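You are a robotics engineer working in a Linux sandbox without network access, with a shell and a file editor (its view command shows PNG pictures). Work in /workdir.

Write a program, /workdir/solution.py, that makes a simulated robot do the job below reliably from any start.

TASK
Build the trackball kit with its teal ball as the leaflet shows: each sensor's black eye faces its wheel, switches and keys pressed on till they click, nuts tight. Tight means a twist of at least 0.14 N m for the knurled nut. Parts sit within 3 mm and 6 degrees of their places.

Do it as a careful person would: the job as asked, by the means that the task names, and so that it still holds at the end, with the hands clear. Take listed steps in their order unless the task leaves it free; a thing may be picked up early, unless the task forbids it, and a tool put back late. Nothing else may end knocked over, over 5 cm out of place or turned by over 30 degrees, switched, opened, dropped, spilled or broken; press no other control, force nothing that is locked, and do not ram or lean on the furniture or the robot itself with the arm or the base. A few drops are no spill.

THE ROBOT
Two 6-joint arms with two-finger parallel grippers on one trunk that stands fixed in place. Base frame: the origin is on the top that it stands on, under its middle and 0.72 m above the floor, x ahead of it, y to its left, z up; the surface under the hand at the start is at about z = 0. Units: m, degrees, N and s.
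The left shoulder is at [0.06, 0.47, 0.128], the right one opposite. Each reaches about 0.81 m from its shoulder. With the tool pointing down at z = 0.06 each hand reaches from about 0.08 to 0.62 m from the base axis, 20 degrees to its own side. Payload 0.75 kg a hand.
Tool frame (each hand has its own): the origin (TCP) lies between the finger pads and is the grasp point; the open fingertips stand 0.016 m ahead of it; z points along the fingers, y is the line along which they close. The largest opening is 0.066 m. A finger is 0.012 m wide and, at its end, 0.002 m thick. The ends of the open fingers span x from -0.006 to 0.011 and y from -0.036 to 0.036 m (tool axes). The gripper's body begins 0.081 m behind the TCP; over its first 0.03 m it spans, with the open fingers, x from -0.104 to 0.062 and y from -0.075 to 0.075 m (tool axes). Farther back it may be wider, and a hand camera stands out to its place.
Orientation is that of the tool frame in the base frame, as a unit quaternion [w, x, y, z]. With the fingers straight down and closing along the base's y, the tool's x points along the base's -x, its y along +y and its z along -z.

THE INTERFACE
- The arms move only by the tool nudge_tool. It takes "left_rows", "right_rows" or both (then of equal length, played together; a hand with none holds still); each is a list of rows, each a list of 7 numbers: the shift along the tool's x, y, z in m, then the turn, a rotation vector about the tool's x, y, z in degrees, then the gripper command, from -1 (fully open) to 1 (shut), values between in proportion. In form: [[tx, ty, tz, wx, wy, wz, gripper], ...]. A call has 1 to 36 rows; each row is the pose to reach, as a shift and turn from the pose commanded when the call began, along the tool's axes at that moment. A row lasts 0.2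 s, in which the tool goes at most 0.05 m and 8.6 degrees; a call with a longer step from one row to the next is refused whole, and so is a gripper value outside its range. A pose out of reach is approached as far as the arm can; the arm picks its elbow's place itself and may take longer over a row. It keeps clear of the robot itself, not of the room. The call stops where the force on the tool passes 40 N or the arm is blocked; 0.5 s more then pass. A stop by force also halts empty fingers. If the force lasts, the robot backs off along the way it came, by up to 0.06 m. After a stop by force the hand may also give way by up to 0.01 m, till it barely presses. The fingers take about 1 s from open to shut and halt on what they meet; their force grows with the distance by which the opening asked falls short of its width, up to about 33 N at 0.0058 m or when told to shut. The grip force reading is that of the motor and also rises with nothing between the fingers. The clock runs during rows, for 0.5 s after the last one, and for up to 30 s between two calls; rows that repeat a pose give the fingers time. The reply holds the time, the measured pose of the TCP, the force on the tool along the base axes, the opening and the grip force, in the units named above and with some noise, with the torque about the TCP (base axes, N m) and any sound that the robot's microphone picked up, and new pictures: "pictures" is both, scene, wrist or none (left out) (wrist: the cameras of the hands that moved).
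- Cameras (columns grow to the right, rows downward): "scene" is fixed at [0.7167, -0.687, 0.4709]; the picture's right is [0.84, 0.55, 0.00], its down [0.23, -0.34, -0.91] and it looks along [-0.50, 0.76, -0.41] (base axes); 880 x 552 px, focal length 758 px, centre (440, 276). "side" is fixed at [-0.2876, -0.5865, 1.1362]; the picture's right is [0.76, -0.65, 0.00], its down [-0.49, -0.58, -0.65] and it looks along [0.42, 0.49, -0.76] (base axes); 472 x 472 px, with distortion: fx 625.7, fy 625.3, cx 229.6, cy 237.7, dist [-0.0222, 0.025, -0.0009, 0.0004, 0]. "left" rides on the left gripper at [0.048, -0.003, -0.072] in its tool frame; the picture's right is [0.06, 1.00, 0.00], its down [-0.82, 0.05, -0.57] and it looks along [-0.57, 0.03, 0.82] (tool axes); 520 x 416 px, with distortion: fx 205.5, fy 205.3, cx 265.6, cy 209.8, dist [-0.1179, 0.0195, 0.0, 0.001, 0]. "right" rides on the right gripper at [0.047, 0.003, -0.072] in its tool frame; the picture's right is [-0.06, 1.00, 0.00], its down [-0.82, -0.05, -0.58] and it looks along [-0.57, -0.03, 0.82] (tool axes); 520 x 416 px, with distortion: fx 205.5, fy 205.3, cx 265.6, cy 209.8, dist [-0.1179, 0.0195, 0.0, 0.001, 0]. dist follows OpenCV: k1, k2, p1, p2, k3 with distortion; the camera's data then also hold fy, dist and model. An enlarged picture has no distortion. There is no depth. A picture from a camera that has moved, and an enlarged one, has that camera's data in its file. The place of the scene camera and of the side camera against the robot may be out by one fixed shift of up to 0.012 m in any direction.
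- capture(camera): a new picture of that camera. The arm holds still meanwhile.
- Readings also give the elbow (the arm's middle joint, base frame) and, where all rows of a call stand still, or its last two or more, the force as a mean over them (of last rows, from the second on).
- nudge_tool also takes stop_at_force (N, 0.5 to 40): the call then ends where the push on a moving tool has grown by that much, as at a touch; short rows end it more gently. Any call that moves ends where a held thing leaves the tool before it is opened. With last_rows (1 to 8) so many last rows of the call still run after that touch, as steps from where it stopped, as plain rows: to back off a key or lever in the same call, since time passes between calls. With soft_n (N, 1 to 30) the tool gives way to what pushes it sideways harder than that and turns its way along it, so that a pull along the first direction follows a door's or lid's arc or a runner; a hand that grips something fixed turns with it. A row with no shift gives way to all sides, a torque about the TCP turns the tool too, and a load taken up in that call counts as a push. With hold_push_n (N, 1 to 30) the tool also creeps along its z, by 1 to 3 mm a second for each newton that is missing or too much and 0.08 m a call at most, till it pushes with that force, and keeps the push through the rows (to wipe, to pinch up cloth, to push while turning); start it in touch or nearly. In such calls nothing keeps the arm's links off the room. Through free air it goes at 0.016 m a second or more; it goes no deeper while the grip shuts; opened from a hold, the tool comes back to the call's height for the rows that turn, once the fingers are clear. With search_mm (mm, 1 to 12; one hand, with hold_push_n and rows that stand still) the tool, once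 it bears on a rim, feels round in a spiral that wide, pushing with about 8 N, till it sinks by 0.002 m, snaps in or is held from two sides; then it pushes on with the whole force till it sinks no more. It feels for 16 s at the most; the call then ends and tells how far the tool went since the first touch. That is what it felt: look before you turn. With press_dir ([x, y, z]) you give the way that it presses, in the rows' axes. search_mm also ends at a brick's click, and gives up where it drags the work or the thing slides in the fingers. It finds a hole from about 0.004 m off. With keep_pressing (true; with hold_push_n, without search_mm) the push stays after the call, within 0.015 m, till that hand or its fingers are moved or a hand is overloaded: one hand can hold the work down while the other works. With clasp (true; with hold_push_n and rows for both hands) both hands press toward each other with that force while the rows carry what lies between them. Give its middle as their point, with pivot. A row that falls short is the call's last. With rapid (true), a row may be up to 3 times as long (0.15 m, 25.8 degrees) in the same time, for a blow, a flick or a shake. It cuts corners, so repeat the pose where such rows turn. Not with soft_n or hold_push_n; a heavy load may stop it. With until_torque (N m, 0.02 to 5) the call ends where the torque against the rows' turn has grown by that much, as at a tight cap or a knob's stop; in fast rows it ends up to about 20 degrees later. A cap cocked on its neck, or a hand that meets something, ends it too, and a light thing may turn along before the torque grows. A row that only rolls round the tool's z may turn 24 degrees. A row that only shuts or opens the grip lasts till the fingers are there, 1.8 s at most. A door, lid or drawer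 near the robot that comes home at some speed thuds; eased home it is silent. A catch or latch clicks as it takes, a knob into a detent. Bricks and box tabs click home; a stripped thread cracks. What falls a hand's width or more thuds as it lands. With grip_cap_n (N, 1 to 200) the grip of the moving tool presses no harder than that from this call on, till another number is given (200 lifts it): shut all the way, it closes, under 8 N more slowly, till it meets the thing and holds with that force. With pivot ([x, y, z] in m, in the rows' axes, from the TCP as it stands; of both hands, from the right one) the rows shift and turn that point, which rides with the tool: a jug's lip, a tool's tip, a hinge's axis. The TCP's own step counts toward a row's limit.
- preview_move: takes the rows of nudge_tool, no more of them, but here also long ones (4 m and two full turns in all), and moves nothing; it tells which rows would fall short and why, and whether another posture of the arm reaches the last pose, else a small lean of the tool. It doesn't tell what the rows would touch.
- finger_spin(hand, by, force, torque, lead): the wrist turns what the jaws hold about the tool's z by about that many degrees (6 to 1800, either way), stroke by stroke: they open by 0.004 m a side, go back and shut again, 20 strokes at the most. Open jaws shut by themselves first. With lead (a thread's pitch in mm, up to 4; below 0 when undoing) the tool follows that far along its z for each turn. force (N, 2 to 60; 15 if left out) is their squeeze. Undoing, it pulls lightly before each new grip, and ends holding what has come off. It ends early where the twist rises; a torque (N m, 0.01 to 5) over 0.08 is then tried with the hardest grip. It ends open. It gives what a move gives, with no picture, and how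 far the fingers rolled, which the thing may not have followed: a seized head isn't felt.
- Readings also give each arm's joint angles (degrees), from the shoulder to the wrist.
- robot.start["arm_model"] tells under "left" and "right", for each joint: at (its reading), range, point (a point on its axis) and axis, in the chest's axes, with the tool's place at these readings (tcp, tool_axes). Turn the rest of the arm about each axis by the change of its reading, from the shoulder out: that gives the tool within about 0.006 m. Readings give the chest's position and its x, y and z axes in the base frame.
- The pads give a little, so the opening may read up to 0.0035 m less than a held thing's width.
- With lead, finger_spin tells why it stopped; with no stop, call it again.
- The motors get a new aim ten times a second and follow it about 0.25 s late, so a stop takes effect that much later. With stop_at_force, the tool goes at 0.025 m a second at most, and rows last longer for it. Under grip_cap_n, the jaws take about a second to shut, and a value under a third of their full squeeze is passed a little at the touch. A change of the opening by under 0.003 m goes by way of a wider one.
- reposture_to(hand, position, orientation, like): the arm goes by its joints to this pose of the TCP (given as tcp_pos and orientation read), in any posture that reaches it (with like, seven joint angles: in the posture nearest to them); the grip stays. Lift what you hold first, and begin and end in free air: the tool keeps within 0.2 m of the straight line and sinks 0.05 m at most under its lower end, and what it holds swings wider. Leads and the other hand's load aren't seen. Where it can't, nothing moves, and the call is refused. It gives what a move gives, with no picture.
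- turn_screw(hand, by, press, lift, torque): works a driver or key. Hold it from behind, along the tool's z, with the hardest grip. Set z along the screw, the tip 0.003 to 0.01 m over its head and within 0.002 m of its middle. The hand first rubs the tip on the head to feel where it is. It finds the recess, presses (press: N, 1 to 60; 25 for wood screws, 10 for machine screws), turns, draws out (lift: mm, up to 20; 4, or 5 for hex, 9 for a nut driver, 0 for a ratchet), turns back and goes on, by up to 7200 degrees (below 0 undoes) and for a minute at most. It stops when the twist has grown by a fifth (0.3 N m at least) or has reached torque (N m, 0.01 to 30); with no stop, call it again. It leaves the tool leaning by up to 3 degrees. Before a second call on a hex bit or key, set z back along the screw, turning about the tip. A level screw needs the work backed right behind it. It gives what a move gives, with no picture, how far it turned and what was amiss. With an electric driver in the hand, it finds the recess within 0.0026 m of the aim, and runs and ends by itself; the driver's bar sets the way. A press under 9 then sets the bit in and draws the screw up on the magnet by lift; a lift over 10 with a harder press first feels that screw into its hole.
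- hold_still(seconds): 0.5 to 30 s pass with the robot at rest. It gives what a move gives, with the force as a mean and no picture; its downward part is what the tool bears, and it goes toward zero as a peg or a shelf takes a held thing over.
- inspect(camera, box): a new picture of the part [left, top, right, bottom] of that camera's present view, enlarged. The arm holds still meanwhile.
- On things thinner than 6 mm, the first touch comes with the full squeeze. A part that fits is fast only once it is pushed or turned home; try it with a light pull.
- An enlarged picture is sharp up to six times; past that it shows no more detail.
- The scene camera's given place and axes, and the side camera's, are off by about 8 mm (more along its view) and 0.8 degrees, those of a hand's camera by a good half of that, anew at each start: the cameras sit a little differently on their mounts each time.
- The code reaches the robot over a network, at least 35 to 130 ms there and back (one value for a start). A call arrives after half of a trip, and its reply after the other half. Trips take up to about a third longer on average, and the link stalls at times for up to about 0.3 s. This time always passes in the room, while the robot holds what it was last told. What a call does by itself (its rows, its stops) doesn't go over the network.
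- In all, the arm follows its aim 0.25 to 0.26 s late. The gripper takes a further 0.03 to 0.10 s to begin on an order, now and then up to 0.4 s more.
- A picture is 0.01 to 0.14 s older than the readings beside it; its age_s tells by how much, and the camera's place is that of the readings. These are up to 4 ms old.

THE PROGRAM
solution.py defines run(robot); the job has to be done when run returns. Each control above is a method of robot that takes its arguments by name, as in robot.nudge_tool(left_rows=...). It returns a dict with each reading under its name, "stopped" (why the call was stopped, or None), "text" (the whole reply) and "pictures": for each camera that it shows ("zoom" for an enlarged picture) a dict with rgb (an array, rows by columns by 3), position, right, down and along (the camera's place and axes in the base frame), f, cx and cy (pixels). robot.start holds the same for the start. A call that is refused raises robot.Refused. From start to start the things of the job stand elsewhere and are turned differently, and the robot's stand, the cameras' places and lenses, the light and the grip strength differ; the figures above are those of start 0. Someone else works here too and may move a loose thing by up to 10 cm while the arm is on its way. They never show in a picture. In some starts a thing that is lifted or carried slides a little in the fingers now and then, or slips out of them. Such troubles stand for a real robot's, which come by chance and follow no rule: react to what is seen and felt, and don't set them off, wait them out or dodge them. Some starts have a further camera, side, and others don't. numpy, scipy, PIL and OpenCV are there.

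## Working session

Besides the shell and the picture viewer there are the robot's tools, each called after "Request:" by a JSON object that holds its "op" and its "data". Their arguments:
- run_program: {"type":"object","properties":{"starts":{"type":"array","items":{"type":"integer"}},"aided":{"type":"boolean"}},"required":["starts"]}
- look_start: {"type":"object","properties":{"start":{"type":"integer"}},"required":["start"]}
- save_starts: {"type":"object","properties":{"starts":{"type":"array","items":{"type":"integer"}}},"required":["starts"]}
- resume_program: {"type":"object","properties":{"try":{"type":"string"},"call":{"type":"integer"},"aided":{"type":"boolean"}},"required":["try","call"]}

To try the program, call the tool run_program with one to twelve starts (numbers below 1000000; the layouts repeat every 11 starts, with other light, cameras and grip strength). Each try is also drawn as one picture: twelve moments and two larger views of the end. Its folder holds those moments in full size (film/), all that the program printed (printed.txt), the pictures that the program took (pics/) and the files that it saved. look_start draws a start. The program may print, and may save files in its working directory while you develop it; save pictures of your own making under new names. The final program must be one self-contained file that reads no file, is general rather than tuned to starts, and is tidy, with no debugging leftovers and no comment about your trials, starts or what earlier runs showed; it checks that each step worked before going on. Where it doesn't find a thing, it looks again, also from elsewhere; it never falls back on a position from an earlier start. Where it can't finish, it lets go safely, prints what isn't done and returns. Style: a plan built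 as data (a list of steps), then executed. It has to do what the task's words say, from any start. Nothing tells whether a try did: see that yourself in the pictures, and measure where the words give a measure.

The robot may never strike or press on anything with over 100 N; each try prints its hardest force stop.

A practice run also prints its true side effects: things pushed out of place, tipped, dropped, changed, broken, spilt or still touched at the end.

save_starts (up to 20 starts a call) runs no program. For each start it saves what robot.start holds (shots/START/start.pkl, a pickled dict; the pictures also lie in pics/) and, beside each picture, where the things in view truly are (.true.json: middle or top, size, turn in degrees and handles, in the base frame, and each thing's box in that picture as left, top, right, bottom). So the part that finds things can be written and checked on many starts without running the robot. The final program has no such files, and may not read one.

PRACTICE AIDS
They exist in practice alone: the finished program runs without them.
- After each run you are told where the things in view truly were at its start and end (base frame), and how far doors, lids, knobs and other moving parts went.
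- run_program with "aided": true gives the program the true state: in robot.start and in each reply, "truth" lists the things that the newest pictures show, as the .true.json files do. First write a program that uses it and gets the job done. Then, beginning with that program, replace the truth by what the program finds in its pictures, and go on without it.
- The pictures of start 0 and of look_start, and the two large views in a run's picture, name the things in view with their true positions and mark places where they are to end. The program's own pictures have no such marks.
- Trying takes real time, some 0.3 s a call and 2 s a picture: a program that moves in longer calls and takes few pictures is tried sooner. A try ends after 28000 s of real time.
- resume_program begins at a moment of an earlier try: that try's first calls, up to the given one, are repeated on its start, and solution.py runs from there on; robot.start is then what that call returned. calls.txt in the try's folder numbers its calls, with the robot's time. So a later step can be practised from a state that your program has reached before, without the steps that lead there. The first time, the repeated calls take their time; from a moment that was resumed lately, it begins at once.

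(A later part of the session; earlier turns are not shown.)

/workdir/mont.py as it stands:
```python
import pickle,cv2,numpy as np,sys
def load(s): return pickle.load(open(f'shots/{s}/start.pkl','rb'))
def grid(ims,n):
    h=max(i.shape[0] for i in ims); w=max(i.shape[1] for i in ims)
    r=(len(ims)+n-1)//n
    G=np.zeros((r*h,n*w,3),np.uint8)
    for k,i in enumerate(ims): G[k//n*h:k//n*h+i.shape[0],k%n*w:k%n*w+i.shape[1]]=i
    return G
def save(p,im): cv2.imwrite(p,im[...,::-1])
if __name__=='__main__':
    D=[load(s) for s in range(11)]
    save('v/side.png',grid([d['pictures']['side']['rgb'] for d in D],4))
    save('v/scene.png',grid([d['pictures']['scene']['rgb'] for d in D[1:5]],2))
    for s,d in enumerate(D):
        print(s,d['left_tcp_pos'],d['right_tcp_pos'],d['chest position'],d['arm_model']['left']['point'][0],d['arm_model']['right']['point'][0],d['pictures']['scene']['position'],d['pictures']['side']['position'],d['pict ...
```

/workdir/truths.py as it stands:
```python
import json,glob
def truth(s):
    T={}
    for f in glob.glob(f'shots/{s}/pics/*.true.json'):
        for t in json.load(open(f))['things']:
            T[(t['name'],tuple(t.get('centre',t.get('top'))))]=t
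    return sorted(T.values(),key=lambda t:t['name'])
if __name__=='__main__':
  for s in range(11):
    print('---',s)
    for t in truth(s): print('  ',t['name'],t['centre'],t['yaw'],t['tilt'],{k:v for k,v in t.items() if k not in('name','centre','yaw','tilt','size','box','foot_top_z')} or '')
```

View /workdir/runs/002_start3/pics/000_scene.png

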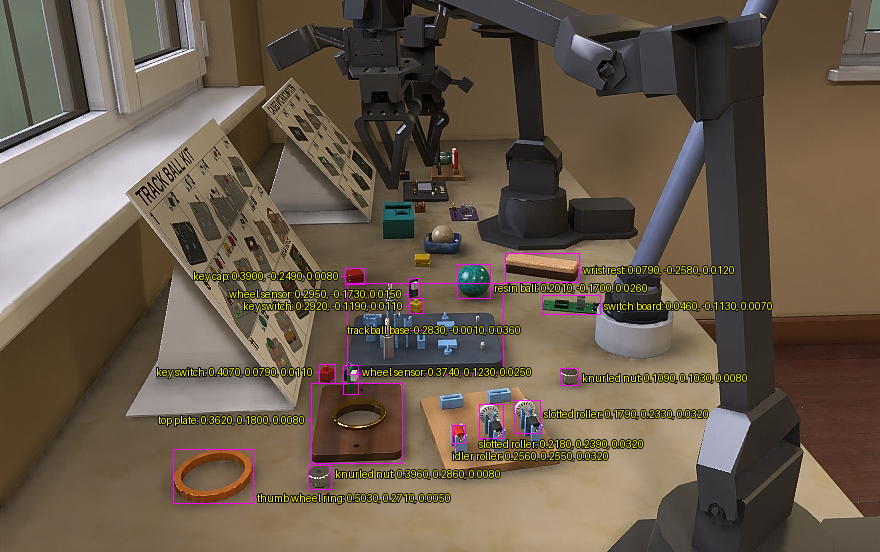

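Request:
{"op": "save_starts", "data": {"starts": [11,12,13,14,15,16,17,18,19,20,21,22,23,24,25,26,27,28,29,30]}}

```text
shots/11: start.pkl, pics/000_scene.true.json, pics/000_right.true.json, pics/000_left.true.json, pics/000_side.true.json
shots/12: start.pkl, pics/000_scene.true.json, pics/000_right.true.json, pics/000_left.true.json, pics/000_side.true.json
shots/13: start.pkl, pics/000_scene.true.json, pics/000_right.true.json, pics/000_left.true.json, pics/000_side.true.json
shots/14: start.pkl, pics/000_scene.true.json, pics/000_right.true.json, pics/000_left.true.json, pics/000_side.true.json
shots/15: start.pkl, pics/000_scene.true.json, pics/000_right.true.json, pics/000_left.true.json, pics/000_side.true.json
shots/16: start.pkl, pics/000_scene.true.json, pics/000_right.true.json, pics/000_left.true.json, pics/000_side.true.json
shots/17: start.pkl, pics/000_scene.true.json, pics/000_right.true.json, pics/000_left.true.json, pics/000_side.true.json
shots/18: start.pkl, pics/000_scene.true.json, pics/000_right.true.json, pics/000_left.true.json, pics/000_side.true.json
shots/19: start.pkl, pics/000_scene.true.json, pics/000_right.true.json, pics/000_left.true.json, pics/000_side.true.json
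shots/20: start.pkl, pics/000_scene.true.json, pics/000_right.true.json, pics/000_left.true.json, pics/000_side.true.json
shots/21: start.pkl, pics/000_scene.true.json, pics/000_right.true.json, pics/000_left.true.json, pics/000_side.true.json
shots/22: start.pkl, pics/000_scene.true.json, pics/000_right.true.json, pics/000_left.true.json, pics/000_side.true.json
shots/23: start.pkl, pics/000_scene.true.json, pics/000_right.true.json, pics/000_left.true.json, pics/000_side.true.json
shots/24: start.pkl, pics/000_scene.true.json, pics/000_right.true.json, pics/000_left.true.json, pics/000_side.true.json
shots/25: start.pkl, pics/000_scene.true.json, pics/000_right.true.json, pics/000_left.true.json, pics/000_side.true.json
shots/26: start.pkl, pics/000_scene.true.json, pics/000_right.true.json, pics/000_left.true.json, pics/000_side.true.json
shots/27: start.pkl, pics/000_scene.true.json, pics/000_right.true.json, pics/000_left.true.json, pics/000_side.true.json
shots/28: start.pkl, pics/000_scene.true.json, pics/000_right.true.json, pics/000_left.true.json, pics/000_side.true.json
shots/29: start.pkl, pics/000_scene.true.json, pics/000_right.true.json, pics/000_left.true.json, pics/000_side.true.json
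shots/30: start.pkl, pics/000_scene.true.json, pics/000_right.true.json, pics/000_left.true.json, pics/000_side.true.json
```

```bash
cd /workdir; python - <<'E'
from truths import *
from mont import *
for s in [0,11,22,1,12,23,3,14,25]:
    d=load(s)
    print('---',s,d['left_tcp_pos'],d['right_tcp_pos'],list(d['pictures']),d['pictures']['scene']['position'],d['pictures']['scene']['f'],d['pictures']['left']['f'],d['pictures']['left']['dist'])
    print([(t['name'][:3]+t['name'][-3:],t['centre'],t['yaw']) for t in truth(s)])
E
cat > solution.py <<'E'
import numpy as np, cv2
from scipy.spatial.transform import Rotation as Rot
def q2R(q): return Rot.from_quat([q[1],q[2],q[3],q[0]]).as_matrix()
DOWN=np.diag([-1.,1,-1])
def run(robot):
    st={'r':robot.start}
    cmd={h:(np.array(robot.start[h+'_tcp_pos']),q2R(robot.start[h+'_orientation'])) for h in('left','right')}
    def go(h,p,R,g=-1,pics='wrist'):
        p0,R0=cmd[h]
        d=R0.T@(np.array(p)-p0); w=Rot.from_matrix(R0.T@R).as_rotvec(degrees=True)
        n=int(max(np.linalg.norm(d)/.04,np.linalg.norm(w)/7))+1
        rows=[[*(d*k/n),*(w*k/n),g] for k in range(1,n+1)]
        rows=[[float(x) for x in r] for r in rows]
        r=robot.nudge_tool(**{h+'_rows':rows+[rows[-1]]*2},pictures=pics)
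        cmd[h]=(np.array(p),R)
        print(p,r['text'],[k for k in r]);return r
    R=Rot.from_euler('y',-20,degrees=True).as_matrix()@DOWN
    r=go('right',[0.42,0.03,0.22],R)
    print({k:v for k,v in r['pictures']['right'].items() if k!='rgb'})
    print(r.get('truth'))
    for x in (130,220,310):
        for y in (0,70,140,210):
            z=robot.inspect(camera='right',box=[x,y,x+100,y+80])
    print(z['text'],{k:(v if k!='rgb' else v.shape) for k,v in z['pictures']['zoom'].items()})
    z=robot.inspect(camera='right',box=[0,0,520,416])
    print(z['text'],{k:(v if k!='rgb' else v.shape) for k,v in z['pictures']['zoom'].items()})
E
```

```text
--- 0 [0.3457, 0.3919, 0.2777] [0.2861, -0.0286, 0.2163] ['scene', 'right', 'left', 'side'] [ 0.7167 -0.687   0.4709] 758.3 205.5 [-0.1179  0.0195  0.      0.001   0.    ]
[('idller', [0.305, 0.336, 0.032], -93.0), ('keycap', [0.344, 0.186, 0.008], -106.0), ('keytch', [0.244, -0.217, 0.011], -164.0), ('keytch', [0.288, 0.147, 0.011], 128.0), ('knunut', [0.147, 0.266, 0.008], -159.0), ('knunut', [0.481, 0.348, 0.008], -83.0), ('resall', [0.352, -0.102, 0.026], -174.0), ('sloler', [0.225, 0.332, 0.032], -93.0), ('sloler', [0.265, 0.33, 0.032], -93.0), ('swiard', [0.353, -0.278, 0.007], -15.0), ('thuing', [0.489, 0.485, 0.005], 52.0), ('topate', [0.398, 0.288, 0.008], -90.0), ('traase', [0.285, 0.037, 0.036], -89.0), ('whesor', [0.267, -0.078, 0.015], -75.0), ('whesor', [0.157, 0.335, 0.015], 139.0), ('wriest', [0.075, -0.152, 0.012], 176.0)]
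--- 11 [0.2736, 0.2263, 0.3125] [0.3945, -0.4697, 0.2018] ['scene', 'right', 'left', 'side'] [-0.4654 -0.5766  0.536 ] 754.6 205.5 [-0.1179  0.0195  0.      0.001   0.    ]
[('idller', [0.305, 0.336, 0.032], -93.0), ('keycap', [0.344, 0.186, 0.008], -106.0), ('keytch', [0.244, -0.217, 0.011], -164.0), ('keytch', [0.288, 0.147, 0.011], 128.0), ('knunut', [0.147, 0.266, 0.008], -159.0), ('knunut', [0.481, 0.348, 0.008], -83.0), ('resall', [0.352, -0.102, 0.026], -174.0), ('sloler', [0.225, 0.332, 0.032], -93.0), ('sloler', [0.265, 0.33, 0.032], -93.0), ('swiard', [0.353, -0.278, 0.007], -15.0), ('thuing', [0.489, 0.485, 0.005], 52.0), ('topate', [0.398, 0.288, 0.008], -90.0), ('traase', [0.285, 0.037, 0.036], -89.0), ('whesor', [0.267, -0.078, 0.015], -75.0), ('whesor', [0.157, 0.335, 0.015], 139.0), ('wriest', [0.075, -0.152, 0.012], 176.0)]
--- 22 [0.3478, 0.3735, 0.3092] [0.288, -0.0002, 0.2196] ['scene', 'right', 'left', 'side'] [0.0313 0.9693 0.5449] 758.3 205.5 [-0.1179  0.0195  0.      0.001   0.    ]
[('idller', [0.305, 0.336, 0.032], -93.0), ('keycap', [0.344, 0.186, 0.008], -106.0), ('keytch', [0.244, -0.217, 0.011], -164.0), ('keytch', [0.288, 0.147, 0.011], 128.0), ('knunut', [0.147, 0.266, 0.008], -159.0), ('knunut', [0.481, 0.348, 0.008], -83.0), ('resall', [0.352, -0.102, 0.026], -174.0), ('sloler', [0.225, 0.332, 0.032], -93.0), ('sloler', [0.265, 0.33, 0.032], -93.0), ('swiard', [0.353, -0.278, 0.007], -15.0), ('thuing', [0.489, 0.485, 0.005], 52.0), ('topate', [0.398, 0.288, 0.008], -90.0), ('traase', [0.285, 0.037, 0.036], -89.0), ('whesor', [0.267, -0.078, 0.015], -75.0), ('whesor', [0.157, 0.335, 0.015], 139.0), ('wriest', [0.075, -0.152, 0.012], 176.0)]
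--- 1 [0.279, 0.2186, 0.3063] [0.3475, -0.0486, 0.2164] ['scene', 'right', 'left', 'side'] [0.4096 0.928  0.4382] 663.1 205.5 [-0.1179  0.0195  0.      0.001   0.    ]
[('idller', [0.317, 0.218, 0.032], -90.0), ('keycap', [0.146, 0.007, 0.008], -122.0), ('keytch', [0.368, 0.16, 0.011], 178.0), ('keytch', [0.281, -0.135, 0.011], -155.0), ('knunut', [0.093, -0.034, 0.008], -136.0), ('knunut', [0.129, 0.234, 0.008], 99.0), ('resall', [0.406, -0.171, 0.033], -77.0), ('sloler', [0.237, 0.209, 0.032], -90.0), ('sloler', [0.277, 0.209, 0.032], -90.0), ('swiard', [0.058, -0.144, 0.007], 117.0), ('thuing', [0.438, 0.382, 0.005], 137.0), ('topate', [0.495, 0.228, 0.008], 165.0), ('traase', [0.305, 0.0, 0.036], -90.0), ('whesor', [0.485, 0.217, 0.015], 40.0), ('whesor', [0.304, -0.205, 0.015], -85.0), ('wriest', [0.4, -0.361, 0.012], 120.0)]
--- 12 [0.281, 0.2165, 0.3138] [0.2868, -0.0098, 0.2171] ['scene', 'right', 'left', 'side'] [ 0.493  -0.9121  0.3435] 754.6 205.5 [-0.1179  0.0195  0.      0.001   0.    ]
[('idller', [0.317, 0.218, 0.032], -90.0), ('keycap', [0.146, 0.007, 0.008], -122.0), ('keytch', [0.368, 0.16, 0.011], 178.0), ('keytch', [0.281, -0.135, 0.011], -155.0), ('knunut', [0.093, -0.034, 0.008], -136.0), ('knunut', [0.129, 0.234, 0.008], 99.0), ('resall', [0.406, -0.171, 0.033], -77.0), ('sloler', [0.237, 0.209, 0.032], -90.0), ('sloler', [0.277, 0.209, 0.032], -90.0), ('swiard', [0.058, -0.144, 0.007], 117.0), ('thuing', [0.438, 0.382, 0.005], 137.0), ('topate', [0.495, 0.228, 0.008], 165.0), ('traase', [0.305, 0.0, 0.036], -90.0), ('whesor', [0.485, 0.217, 0.015], 40.0), ('whesor', [0.304, -0.205, 0.015], -85.0), ('wriest', [0.4, -0.361, 0.012], 120.0)]
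--- 23 [0.4026, 0.3137, 0.2192] [0.3475, -0.0496, 0.2168] ['scene', 'right', 'left', 'side'] [-0.3879 -0.6944  0.5495] 758.3 205.5 [-0.1179  0.0195  0.      0.001   0.    ]
[('idller', [0.317, 0.218, 0.032], -90.0), ('keycap', [0.146, 0.007, 0.008], -122.0), ('keytch', [0.368, 0.16, 0.011], 178.0), ('keytch', [0.281, -0.135, 0.011], -155.0), ('knunut', [0.093, -0.034, 0.008], -136.0), ('knunut', [0.129, 0.234, 0.008], 99.0), ('resall', [0.406, -0.171, 0.033], -77.0), ('sloler', [0.237, 0.209, 0.032], -90.0), ('sloler', [0.277, 0.209, 0.032], -90.0), ('swiard', [0.058, -0.144, 0.007], 117.0), ('thuing', [0.438, 0.382, 0.005], 137.0), ('topate', [0.495, 0.228, 0.008], 165.0), ('traase', [0.305, 0.0, 0.036], -90.0), ('whesor', [0.485, 0.217, 0.015], 40.0), ('whesor', [0.304, -0.205, 0.015], -85.0), ('wriest', [0.4, -0.361, 0.012], 120.0)]
--- 3 [0.3169, 0.1585, 0.2885] [0.2756, -0.0823, 0.2551] ['scene', 'right', 'left', 'side'] [0.2873 0.9095 0.463 ] 758.3 205.5 [-0.1179  0.0195  0.      0.001   0.    ]
[('idller', [0.256, 0.255, 0.032], -81.0), ('keycap', [0.39, -0.249, 0.008], 21.0), ('keytch', [0.407, 0.079, 0.011], -24.0), ('keytch', [0.292, -0.119, 0.011], -35.0), ('knunut', [0.396, 0.286, 0.008], 68.0), ('knunut', [0.109, 0.103, 0.008], 0.0), ('resall', [0.201, -0.17, 0.026], 60.0), ('sloler', [0.179, 0.233, 0.032], -81.0), ('sloler', [0.218, 0.239, 0.032], -81.0), ('swiard', [0.046, -0.113, 0.007], 165.0), ('thuing', [0.503, 0.271, 0.005], -142.0), ('topate', [0.362, 0.18, 0.008], -90.0), ('traase', [0.283, -0.001, 0.036], -91.0), ('whesor', [0.295, -0.173, 0.015], 130.0), ('whesor', [0.374, 0.123, 0.025], 170.0), ('wriest', [0.079, -0.258, 0.012], 154.0)]
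--- 14 [0.3602, 0.2123, 0.2187] [0.337, -0.1024, 0.2534] ['scene', 'right', 'left', 'side'] [-0.2879 -0.7913  0.4668] 758.3 205.5 [-0.1179  0.0195  0.      0.001   0.    ]
[('idller', [0.256, 0.255, 0.032], -81.0), ('keycap', [0.39, -0.249, 0.008], 21.0), ('keytch', [0.407, 0.079, 0.011], -24.0), ('keytch', [0.292, -0.119, 0.011], -35.0), ('knunut', [0.396, 0.286, 0.008], 68.0), ('knunut', [0.109, 0.103, 0.008], 0.0), ('resall', [0.201, -0.17, 0.026], 60.0), ('sloler', [0.179, 0.233, 0.032], -81.0), ('sloler', [0.218, 0.239, 0.032], -81.0), ('swiard', [0.046, -0.113, 0.007], 165.0), ('thuing', [0.503, 0.271, 0.005], -142.0), ('topate', [0.362, 0.18, 0.008], -90.0), ('traase', [0.283, -0.001, 0.036], -91.0), ('whesor', [0.295, -0.173, 0.015], 130.0), ('whesor', [0.374, 0.123, 0.025], 170.0), ('wriest', [0.079, -0.258, 0.012], 154.0)]
--- 25 [0.3171, 0.1575, 0.2832] [0.34, -0.0918, 0.2544] ['scene', 'right', 'left', 'side'] [0.4716 0.887  0.3916] 758.3 205.5 [-0.1179  0.0195  0.      0.001   0.    ]
[('idller', [0.256, 0.255, 0.032], -81.0), ('keycap', [0.39, -0.249, 0.008], 21.0), ('keytch', [0.407, 0.079, 0.011], -24.0), ('keytch', [0.292, -0.119, 0.011], -35.0), ('knunut', [0.396, 0.286, 0.008], 68.0), ('knunut', [0.109, 0.103, 0.008], 0.0), ('resall', [0.201, -0.17, 0.026], 60.0), ('sloler', [0.179, 0.233, 0.032], -81.0), ('sloler', [0.218, 0.239, 0.032], -81.0), ('swiard', [0.046, -0.113, 0.007], 165.0), ('thuing', [0.503, 0.271, 0.005], -142.0), ('topate', [0.362, 0.18, 0.008], -90.0), ('traase', [0.283, -0.001, 0.036], -91.0), ('whesor', [0.295, -0.173, 0.015], 130.0), ('whesor', [0.374, 0.123, 0.025], 170.0), ('wriest', [0.079, -0.258, 0.012], 154.0)]
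```

Request:
{"op": "run_program", "data": {"starts": [0], "aided": true}}

```text
start 0: the program ran to its end; ended at 3 s after 14 calls; force stops 0; side effects: none; picture: runs/004_start0/film.png
truly, at the start (base frame, m): trackball base middle [0.285, 0.037, 0.036], turned -89.0 degrees; slotted roller middle [0.225, 0.332, 0.032], turned -93.0 degrees; slotted roller middle [0.265, 0.33, 0.032], turned -93.0 degrees; idler roller middle [0.305, 0.336, 0.032], turned -93.0 degrees; wheel sensor middle [0.267, -0.078, 0.015], turned -75.0 degrees; wheel sensor middle [0.157, 0.335, 0.015], turned 139.0 degrees; top plate middle [0.398, 0.288, 0.008], turned -90.0 degrees; thumb wheel ring middle [0.489, 0.485, 0.005], turned 52.0 degrees; resin ball middle [0.352, -0.102, 0.026], turned -174.0 degrees; switch board middle [0.353, -0.278, 0.007], turned -15.0 degrees; wrist rest middle [0.075, -0.152, 0.012], turned 176.0 degrees; knurled nut middle [0.147, 0.266, 0.008], turned -159.0 degrees; knurled nut middle [0.481, 0.348, 0.008], turned -83.0 degrees; key switch middle [0.244, -0.217, 0.011], turned -164.0 degrees; key switch middle [0.288, 0.147, 0.011], turned 128.0 degrees; key cap middle [0.344, 0.186, 0.008], turned -106.0 degrees
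truly, at the end (base frame, m): trackball base middle [0.285, 0.037, 0.036], turned -89.0 degrees; slotted roller middle [0.225, 0.332, 0.032], turned -93.0 degrees; slotted roller middle [0.265, 0.33, 0.032], turned -93.0 degrees; idler roller middle [0.305, 0.336, 0.032], turned -93.0 degrees; wheel sensor middle [0.267, -0.078, 0.015], turned -75.0 degrees; wheel sensor middle [0.157, 0.335, 0.015], turned 139.0 degrees; top plate middle [0.398, 0.288, 0.008], turned -90.0 degrees; thumb wheel ring middle [0.489, 0.485, 0.005], turned 52.0 degrees; resin ball middle [0.352, -0.102, 0.026], turned -174.0 degrees; switch board middle [0.353, -0.278, 0.007], turned -15.0 degrees; wrist rest middle [0.075, -0.152, 0.012], turned 176.0 degrees; knurled nut middle [0.147, 0.266, 0.008], turned -159.0 degrees; knurled nut middle [0.481, 0.348, 0.008], turned -83.0 degrees; key switch middle [0.244, -0.217, 0.011], turned -164.0 degrees; key switch middle [0.288, 0.147, 0.011], turned 128.0 degrees; key cap middle [0.344, 0.186, 0.008], turned -106.0 degrees
 'tilt': 0, 'foot_top_z': [0.021, 0.043]}, {'name': 'idler roller', 'centre': [0.305, 0.336, 0.032], 'size': [0.027, 0.012, 0.012], 'yaw': -93.0, 'tilt': 0, 'foot_top_z': [0.026, 0.038]}, {'name': 'wheel sensor', 'centre': [0.267, -0.078, 0.015], 'size': [0.015, 0.018, 0.029], 'yaw': -75.0, 'tilt': 0, 'foot_top_z': [0.0, 0.029]}, {'name': 'wheel sensor', 'centre': [0.157, 0.335, 0.015], 'size': [0.015, 0.018, 0.029], 'yaw': 139.0, 'tilt': 0, 'foot_top_z': [0.0, 0.029]}, {'name': 'top plate', 'centre': [0.398, 0.288, 0.008], 'size': [0.142, 0.094, 0.015], 'yaw': -90.0, 'tilt': 0, 'foot_top_z': [0.0, 0.015]}, {'name': 'thumb wheel ring', 'centre': [0.489, 0.485, 0.005], 'size': [0.076, 0.076, 0.009], 'yaw': 52.0, 'tilt':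 0, 'foot_top_z': [0.0, 0.009]}, {'name': 'resin ball', 'centre': [0.352, -0.102, 0.026], 'size': [0.052, 0.052, 0.052], 'yaw': -174.0, 'tilt': 0, 'foot_top_z': [0.0, 0.052]}, {'name': 'switch board', 'centre': [0.353, -0.278, 0.007], 'size': [0.112, 0.034, 0.015], 'yaw': -15.0, 'tilt': 0, 'foot_top_z': [0.0, 0.015]}, {'name': 'wrist rest', 'centre': [0.075, -0.152, 0.012], 'size': [0.12, 0.038, 0.024], 'yaw': 176.0, 'tilt': 0, 'foot_top_z': [0.0, 0.024]}, {'name': 'knurled nut', 'centre': [0.147, 0.266, 0.008], 'size': [0.022, 0.022, 0.015], 'yaw': -159.0, 'tilt': 0, 'foot_top_z': [0.0, 0.015]}, {'name': 'knurled nut', 'centre': [0.481, 0.348, 0.008], 'size': [0.022, 0.022, 0.015], 'yaw': -83.0, 'tilt': 0, 'foot_top_z': [0.0, 0.015]}, {'name': 'key switch', 'centre': [0.244, -0.217, 0.011], 'size': [0.014, 0.014, 0.021], 'yaw': -164.0, 'tilt': 0, 'foot_top_z': [0.0, 0.021]}, {'name': 'key switch', 'centre': [0.288, 0.147, 0.011], 'size': [0.014, 0.014, 0.021], 'yaw': 128.0, 'tilt': 0, 'foot_top_z': [0.0, 0.021]}, {'name': 'key cap', 'centre': [0.344, 0.186, 0.008], 'size': [0.026, 0.026, 0.015], 'yaw': -106.0, 'tilt': 0, 'foot_top_z': [0.0, 0.015]}]
4.66 times; it has an f, cx and cy of its own {'position': array([0.2853, 0.0011, 0.2758]), 'right': array([ 0.0557,  0.9984, -0.0115]), 'down': array([ 0.7351, -0.0332,  0.6772]), 'along': array([ 0.6757, -0.0461, -0.7357]), 'f': 958.2, 'cx': -208.3, 'cy': 5.5, 'age_s': 0.091, 'rgb': (417, 520, 3)}
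0.83 times; it has an f, cx and cy of its own {'position': array([0.2853, 0.0011, 0.2758]), 'right': array([ 0.0557,  0.9984, -0.0115]), 'down': array([ 0.7351, -0.0332,  0.6772]), 'along': array([ 0.6757, -0.0461, -0.7357]), 'f': 170.4, 'cx': 267.4, 'cy': 210.2, 'age_s': 0.074, 'rgb': (417, 520, 3)}
```

```bash
cd /workdir; ls runs/004_start0 runs/004_start0/pics; head -c 2500 runs/004_start0/printed.txt; cat runs/004_start0/calls.txt | cut -c1-200
```

```text
runs/004_start0:
calls.txt
film
film.png
pics
printed.txt
solution.py

runs/004_start0/pics:
000_left.json
000_left.png
000_right.json
000_right.png
000_scene.json
000_scene.png
000_side.json
000_side.png
001_right.json
001_right.png
002_zoom.json
002_zoom.png
003_zoom.json
003_zoom.png
004_zoom.json
004_zoom.png
005_zoom.json
005_zoom.png
006_zoom.json
006_zoom.png
007_zoom.json
007_zoom.png
008_zoom.json
008_zoom.png
009_zoom.json
009_zoom.png
010_zoom.json
010_zoom.png
011_zoom.json
011_zoom.png
012_zoom.json
012_zoom.png
013_zoom.json
013_zoom.png
014_zoom.json
014_zoom.png
[0.42, 0.03, 0.22] time: 1.0
left_tcp_pos: [0.3455, 0.3915, 0.2776]
left_orientation: [-0.009, 0.0, 1.0, 0.002]
left_force: [2.8, -1.6, 1.4]
left_ft_torque: [0.08, 0.04, 0.08]
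left_gripper_width: 0.066
left_gripper_force: 0.0
left_joint angles: [15.3, -10.7, 0.0, 92.3, 0.1, 99.4, 15.3]
left_elbow: [0.0637, 0.4675, 0.4344]
right_tcp_pos: [0.3392, -0.0052, 0.2145]
right_orientation: [0.063, -0.002, 0.998, -0.011]
right_force: [-2.0, -3.6, -2.1]
right_ft_torque: [-0.07, 0.13, -0.1]
right_gripper_width: 0.0659
right_gripper_force: 0.0
right_joint angles: [61.5, 47.5, 0.0, 17.7, -7.5, 112.3, 58.3]
right_elbow: [0.1855, -0.2399, 0.2858]
right hand out of reach, approached as far as the arm can: row 2 (row 2: the arm is stretched; short by 0.013 m and 2.0 degrees)
right joints allow a turn about the tool's z of: [110.0, -230.0]
chest position: [0.0, -0.0001, 0.1278]
chest axes: [[1.0, 0.0, 0.0], [0.0, 1.0, 0.0], [0.0, 0.0, 1.0]] ['stopped', 'text', 'time', 'left_tcp_pos', 'left_orientation', 'left_force', 'left_ft_torque', 'left_gripper_width', 'left_gripper_force', 'left_joint angles', 'left_elbow', 'right_tcp_pos', 'right_orientation', 'right_force', 'right_ft_torque', 'right_gripper_width', 'right_gripper_force', 'right_joint angles', 'right_elbow', 'right hand out of reach, approached as far as the arm can', "right joints allow a turn about the tool's z of", 'chest position', 'chest axes', 'truth', 'pictures']
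{'position': array([ 0.2838, -0.0012,  0.2795]), 'right': array([ 0.0564,  0.9983, -0.015 ]), 'down': array([ 0.7375, -0.0315,  0.6747]), 'along': array([ 0.6731, -0.049 , -0.738 ]), 'f': 205.5, 'cx': 265.6, 'cy': 209.8, 'fy': 205.3, 'dist': array([-0.1179,  0.0195,  0.    ,  0.001 ,  0.    ]), 'model': 'radial', 'age_s': 0.072}
[{'name': 'trackball base', 'centre': [0.285, 0.037, 0.036], 'size': [0.15, 0.197, 0.071], 'yaw': -89.0, 'tilt': 0, 'foot_top_z': [0.0, 0.071]}, {'name': 'slotted roller', 'centre': [0.225, 0.332, 0.032], 'size': [0.046, 0.022, 0.022], 'yaw': -93.0, 'tilt': 0, 'foot_top_z': [0.021, 0.043]}, {'name': 'slotted roller', 'centre': [0.265, 0.33, 0.032], 'size': [0.046, 0.022, 0.022], 'yaw': -93.0, 'tilt': 0, 'foot_top_z': [0.021, 0.043]}, {'name': 'idler roller', 'centre': [0.305, 0.336, 0.032], 'size': [0.027, 0.012, 0.012], 'yaw': -93.0, 'tilt': 0, 'foot_top_z': [0.026, 0.038]}, {'name': 'wheel sensor', 'centre': [0.267, -0.078, 0.015], 'size': [0.015, 0.018, 0.029], 'yaw': -75.0, 'tilt': 0, 'foot_top_z': [0.0, 0.029]}, {'name': 'w1 1.0 s nudge_tool
2 1.2 s inspect
3 1.3 s inspect
4 1.4 s inspect
5 1.6 s inspect
6 1.8 s inspect
7 1.9 s inspect
8 2.1 s inspect
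9 2.3 s inspect
10 2.4 s inspect
11 2.6 s inspect
12 2.7 s inspect
13 2.9 s inspect
14 3.0 s inspect
```

View /workdir/runs/004_start0/film.png

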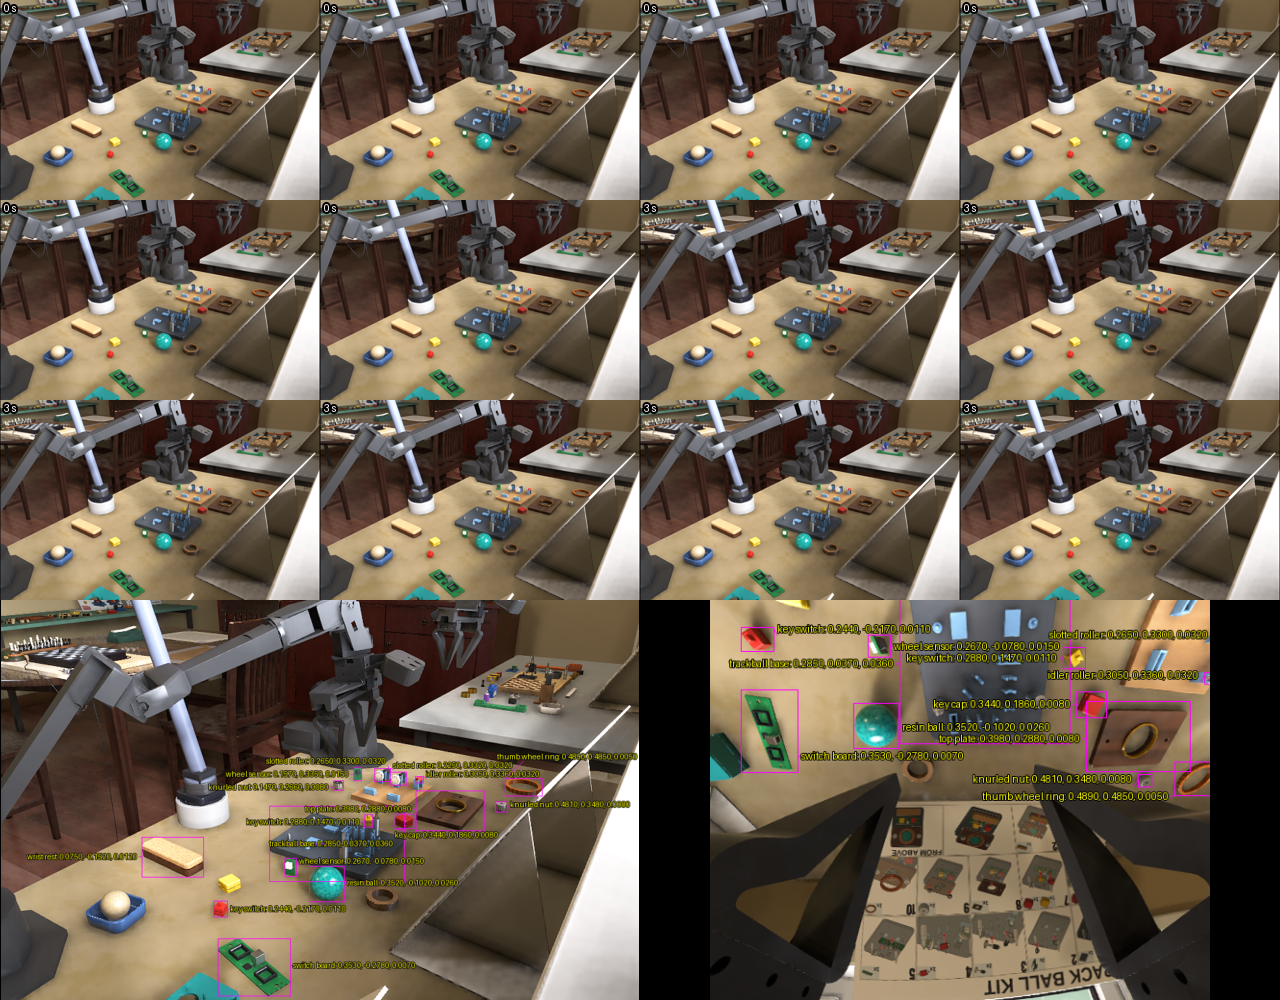

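```bash
cd /workdir; cat > solution.py <<'E'
import numpy as np, cv2
from scipy.spatial.transform import Rotation as Rot
def q2R(q): return Rot.from_quat([q[1],q[2],q[3],q[0]]).as_matrix()
DOWN=np.diag([-1.,1,-1])
def run(robot):
    cmd={h:(np.array(robot.start[h+'_tcp_pos']),q2R(robot.start[h+'_orientation'])) for h in('left','right')}
    def go(h,p,R,g=-1,pics='wrist'):
        p0,R0=cmd[h]
        d=R0.T@(np.array(p)-p0); w=Rot.from_matrix(R0.T@R).as_rotvec(degrees=True)
        n=int(max(np.linalg.norm(d)/.04,np.linalg.norm(w)/7))+1
        rows=[[*(d*k/n),*(w*k/n),g] for k in range(1,n+1)]
        rows=[[float(x) for x in r] for r in rows]
        r=robot.nudge_tool(**{h+'_rows':rows+[rows[-1]]*2},pictures=pics)
        cmd[h]=(np.array(p),R)
        print(p,r['text']);return r
    R=Rot.from_euler('y',-50,degrees=True).as_matrix()@DOWN
    r=go('right',[0.42,0.03,0.22],R)
    z=robot.inspect(camera='right',box=[0,0,520,416])
    for x in (140,220,300):
        for y in (0,60,120):
            z=robot.inspect(camera='right',box=[x,y,x+95,y+76])
E
```

```text
(no output)
```

Request:
{"op": "run_program", "data": {"starts": [0], "aided": true}}

```text
start 0: the program ran to its end; ended at 4 s after 11 calls; force stops 0; side effects: none; picture: runs/005_start0/film.png
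truly, at the start (base frame, m): trackball base middle [0.285, 0.037, 0.036], turned -89.0 degrees; slotted roller middle [0.225, 0.332, 0.032], turned -93.0 degrees; slotted roller middle [0.265, 0.33, 0.032], turned -93.0 degrees; idler roller middle [0.305, 0.336, 0.032], turned -93.0 degrees; wheel sensor middle [0.267, -0.078, 0.015], turned -75.0 degrees; wheel sensor middle [0.157, 0.335, 0.015], turned 139.0 degrees; top plate middle [0.398, 0.288, 0.008], turned -90.0 degrees; thumb wheel ring middle [0.489, 0.485, 0.005], turned 52.0 degrees; resin ball middle [0.352, -0.102, 0.026], turned -174.0 degrees; switch board middle [0.353, -0.278, 0.007], turned -15.0 degrees; wrist rest middle [0.075, -0.152, 0.012], turned 176.0 degrees; knurled nut middle [0.147, 0.266, 0.008], turned -159.0 degrees; knurled nut middle [0.481, 0.348, 0.008], turned -83.0 degrees; key switch middle [0.244, -0.217, 0.011], turned -164.0 degrees; key switch middle [0.288, 0.147, 0.011], turned 128.0 degrees; key cap middle [0.344, 0.186, 0.008], turned -106.0 degrees
truly, at the end (base frame, m): trackball base middle [0.285, 0.037, 0.036], turned -89.0 degrees; slotted roller middle [0.225, 0.332, 0.032], turned -93.0 degrees; slotted roller middle [0.265, 0.33, 0.032], turned -93.0 degrees; idler roller middle [0.305, 0.336, 0.032], turned -93.0 degrees; wheel sensor middle [0.267, -0.078, 0.015], turned -75.0 degrees; wheel sensor middle [0.157, 0.335, 0.015], turned 139.0 degrees; top plate middle [0.398, 0.288, 0.008], turned -90.0 degrees; thumb wheel ring middle [0.489, 0.485, 0.005], turned 52.0 degrees; resin ball middle [0.352, -0.102, 0.026], turned -174.0 degrees; switch board middle [0.353, -0.278, 0.007], turned -15.0 degrees; wrist rest middle [0.075, -0.152,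 0.012], turned 176.0 degrees; knurled nut middle [0.147, 0.266, 0.008], turned -159.0 degrees; knurled nut middle [0.481, 0.348, 0.008], turned -83.0 degrees; key switch middle [0.244, -0.217, 0.011], turned -164.0 degrees; key switch middle [0.288, 0.147, 0.011], turned 128.0 degrees; key cap middle [0.344, 0.186, 0.008], turned -106.0 degrees
[0.42, 0.03, 0.22] time: 2.6
left_tcp_pos: [0.3455, 0.3916, 0.2776]
left_orientation: [-0.009, 0.0, 1.0, 0.002]
left_force: [2.6, -1.5, 1.2]
left_mean force: [1.93, -1.35, 1.74]
left_ft_torque: [0.09, 0.02, 0.06]
left_gripper_width: 0.066
left_gripper_force: 0.0
left_joint angles: [15.3, -10.7, 0.0, 92.3, 0.1, 99.4, 15.3]
left_elbow: [0.0637, 0.4675, 0.4344]
right_tcp_pos: [0.4195, 0.0271, 0.2214]
right_orientation: [0.417, 0.0, 0.909, -0.003]
right_force: [-7.0, -17.1, -5.0]
right_mean force: [-6.56, -16.85, -4.65]
right_ft_torque: [-0.14, 0.18, -0.02]
right_gripper_width: 0.0659
right_gripper_force: 0.0
right_joint angles: [67.3, 41.2, 0.0, 41.8, -45.7, 78.2, 69.3]
right_elbow: [0.1521, -0.2449, 0.3152]
right joints allow a turn about the tool's z of: [100.0, -240.0]
chest position: [0.0, -0.0001, 0.1278]
chest axes: [[1.0, 0.0, 0.0], [0.0, 1.0, 0.0], [0.0, 0.0, 1.0]]
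```

```bash
cd /workdir; python - <<'E'
from mont import *
ims=[cv2.imread(f'runs/005_start0/pics/{k:03d}_zoom.png')[::-1,::-1,::-1] for k in range(2,12)]
save('v/a.png',ims[0])
o=[ims[1+i*3+j] for j in (2,1,0) for i in (2,1,0)]
save('v/b.png',grid(o,3))
E
```

```text
(no output)
```

View /workdir/v/a.png

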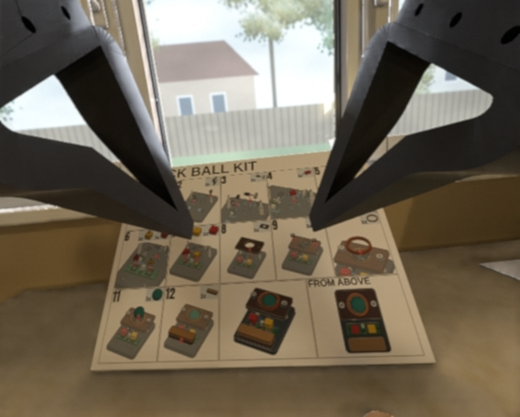

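View /workdir/v/b.png

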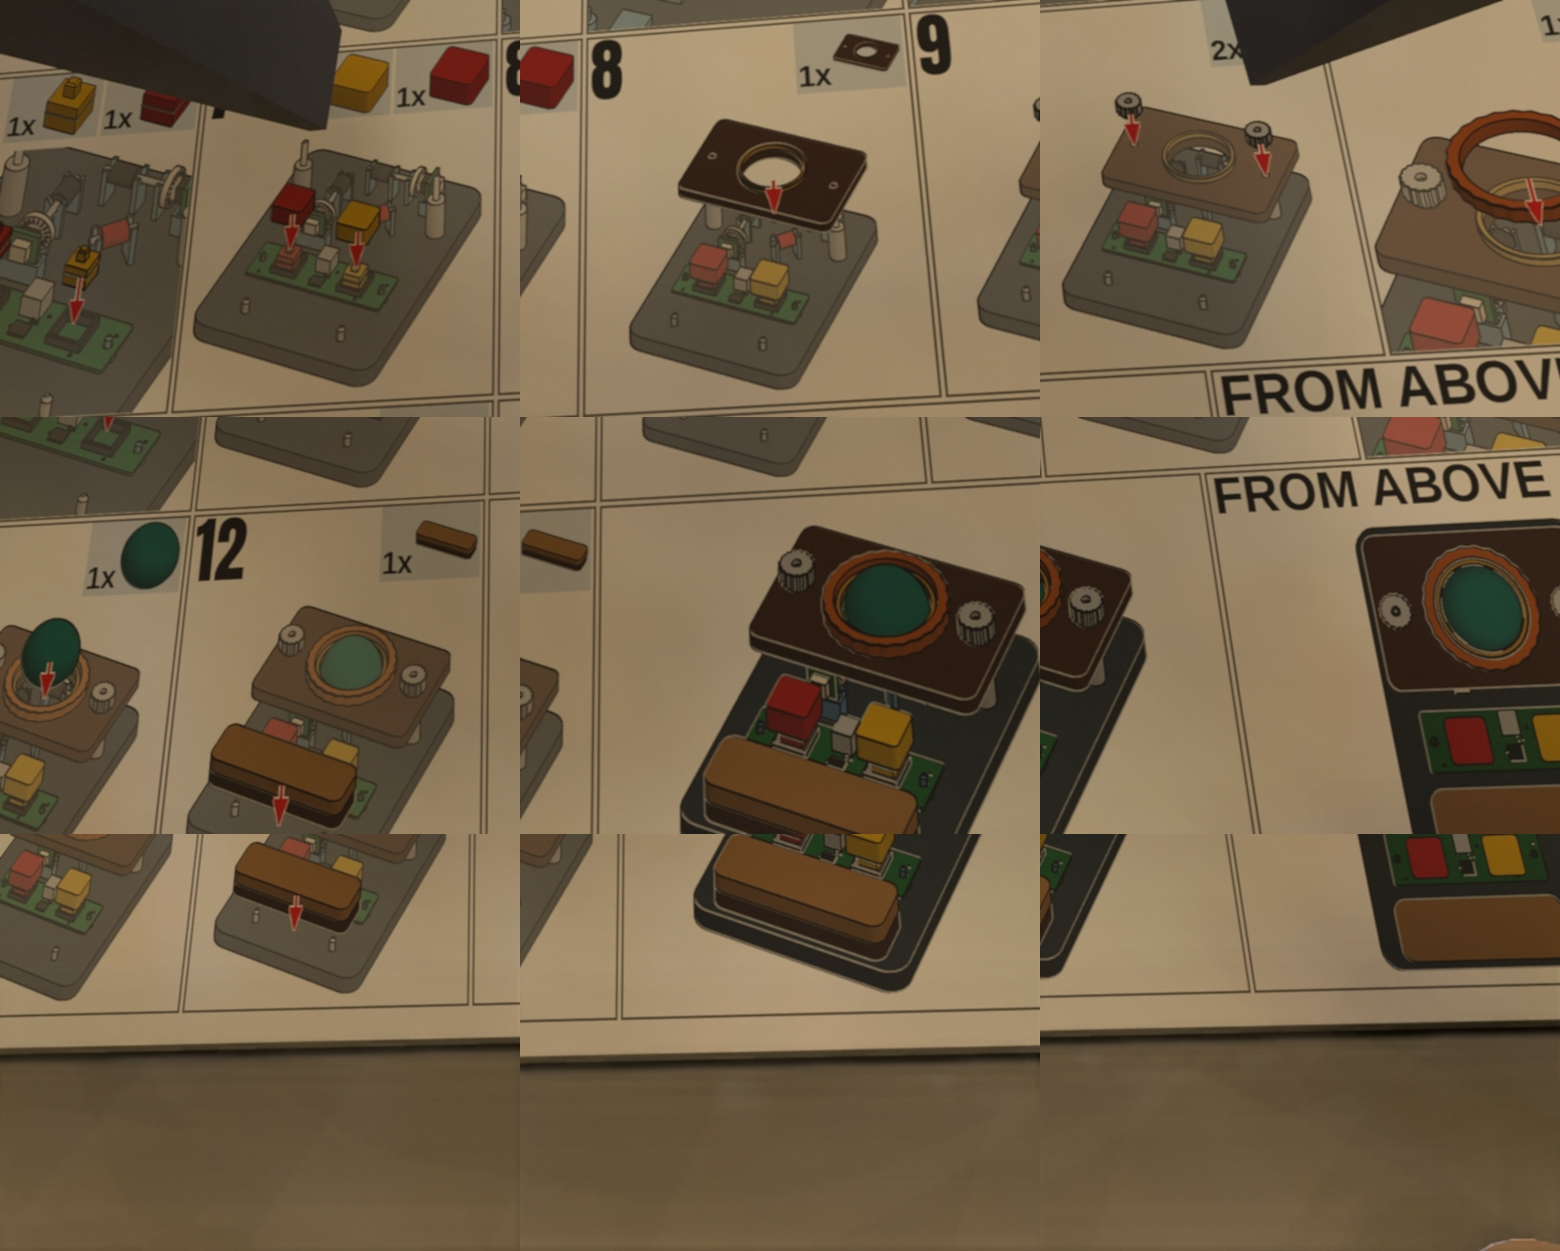

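```bash
cd /workdir; cat > solution.py <<'E'
import numpy as np, cv2
from scipy.spatial.transform import Rotation as Rot
def q2R(q): return Rot.from_quat([q[1],q[2],q[3],q[0]]).as_matrix()
DOWN=np.diag([-1.,1,-1])
def run(robot):
    cmd={h:(np.array(robot.start[h+'_tcp_pos']),q2R(robot.start[h+'_orientation'])) for h in('left','right')}
    def go(h,p,R,g=-1,pics='wrist'):
        p0,R0=cmd[h]
        d=R0.T@(np.array(p)-p0); w=Rot.from_matrix(R0.T@R).as_rotvec(degrees=True)
        n=int(max(np.linalg.norm(d)/.04,np.linalg.norm(w)/7))+1
        rows=[[*(d*k/n),*(w*k/n),g] for k in range(1,n+1)]
        rows=[[float(x) for x in r] for r in rows]
        r=robot.nudge_tool(**{h+'_rows':rows+[rows[-1]]*2},pictures=pics)
        cmd[h]=(np.array(p),R)
        print(p,r['text']);return r
    R=Rot.from_euler('y',-72,degrees=True).as_matrix()@DOWN
    r=go('right',[0.46,0.03,0.25],R)
    z=robot.inspect(camera='right',box=[0,0,520,416])
    for x in (160,240,320):
        for y in (60,125):
            z=robot.inspect(camera='right',box=[x,y,x+95,y+76])
E
```

```text
(no output)
```

Request:
{"op": "run_program", "data": {"starts": [0], "aided": true}}

```text
start 0: the program ran to its end; ended at 4 s after 8 calls; force stops 0; side effects: none; picture: runs/006_start0/film.png
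truly, at the start (base frame, m): trackball base middle [0.285, 0.037, 0.036], turned -89.0 degrees; slotted roller middle [0.225, 0.332, 0.032], turned -93.0 degrees; slotted roller middle [0.265, 0.33, 0.032], turned -93.0 degrees; idler roller middle [0.305, 0.336, 0.032], turned -93.0 degrees; wheel sensor middle [0.267, -0.078, 0.015], turned -75.0 degrees; wheel sensor middle [0.157, 0.335, 0.015], turned 139.0 degrees; top plate middle [0.398, 0.288, 0.008], turned -90.0 degrees; thumb wheel ring middle [0.489, 0.485, 0.005], turned 52.0 degrees; resin ball middle [0.352, -0.102, 0.026], turned -174.0 degrees; switch board middle [0.353, -0.278, 0.007], turned -15.0 degrees; wrist rest middle [0.075, -0.152, 0.012], turned 176.0 degrees; knurled nut middle [0.147, 0.266, 0.008], turned -159.0 degrees; knurled nut middle [0.481, 0.348, 0.008], turned -83.0 degrees; key switch middle [0.244, -0.217, 0.011], turned -164.0 degrees; key switch middle [0.288, 0.147, 0.011], turned 128.0 degrees; key cap middle [0.344, 0.186, 0.008], turned -106.0 degrees
truly, at the end (base frame, m): trackball base middle [0.285, 0.037, 0.036], turned -89.0 degrees; slotted roller middle [0.225, 0.332, 0.032], turned -93.0 degrees; slotted roller middle [0.265, 0.33, 0.032], turned -93.0 degrees; idler roller middle [0.305, 0.336, 0.032], turned -93.0 degrees; wheel sensor middle [0.267, -0.078, 0.015], turned -75.0 degrees; wheel sensor middle [0.157, 0.335, 0.015], turned 139.0 degrees; top plate middle [0.398, 0.288, 0.008], turned -90.0 degrees; thumb wheel ring middle [0.489, 0.485, 0.005], turned 52.0 degrees; resin ball middle [0.352, -0.102, 0.026], turned -174.0 degrees; switch board middle [0.353, -0.278, 0.007], turned -15.0 degrees; wrist rest middle [0.075, -0.152,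 0.012], turned 176.0 degrees; knurled nut middle [0.147, 0.266, 0.008], turned -159.0 degrees; knurled nut middle [0.481, 0.348, 0.008], turned -83.0 degrees; key switch middle [0.244, -0.217, 0.011], turned -164.0 degrees; key switch middle [0.288, 0.147, 0.011], turned 128.0 degrees; key cap middle [0.344, 0.186, 0.008], turned -106.0 degrees
[0.46, 0.03, 0.25] time: 3.2
left_tcp_pos: [0.3455, 0.3916, 0.2776]
left_orientation: [-0.009, 0.0, 1.0, 0.002]
left_force: [2.6, -1.5, 1.2]
left_mean force: [1.88, -1.34, 1.67]
left_ft_torque: [0.09, 0.01, 0.06]
left_gripper_width: 0.066
left_gripper_force: 0.0
left_joint angles: [15.3, -10.7, 0.0, 92.3, 0.1, 99.4, 15.3]
left_elbow: [0.0637, 0.4675, 0.4344]
right_tcp_pos: [0.4565, 0.0308, 0.2535]
right_orientation: [0.584, 0.0, 0.812, 0.005]
right_force: [-3.9, -7.5, -0.3]
right_mean force: [-2.53, -4.97, 1.01]
right_ft_torque: [-0.11, 0.15, -0.1]
right_gripper_width: 0.0659
right_gripper_force: 0.0
right_joint angles: [67.5, 40.7, 0.0, 49.2, -69.9, 68.3, 82.6]
right_elbow: [0.1511, -0.2469, 0.3172]
right joints allow a turn about the tool's z of: [90.0, -250.0]
chest position: [0.0, -0.0001, 0.1278]
chest axes: [[1.0, 0.0, 0.0], [0.0, 1.0, 0.0], [0.0, 0.0, 1.0]]
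```

```bash
cd /workdir; python - <<'E'
from mont import *
ims=[cv2.imread(f'runs/006_start0/pics/{k:03d}_zoom.png')[::-1,::-1,::-1] for k in range(2,9)]
save('v/a.png',ims[0])
o=[ims[1+i*2+j] for j in (1,0) for i in (2,1,0)]
save('v/b.png',np.clip(grid(o+[ims[0]],3)*1.5,0,255).astype(np.uint8))
E
```

```text
(no output)
```

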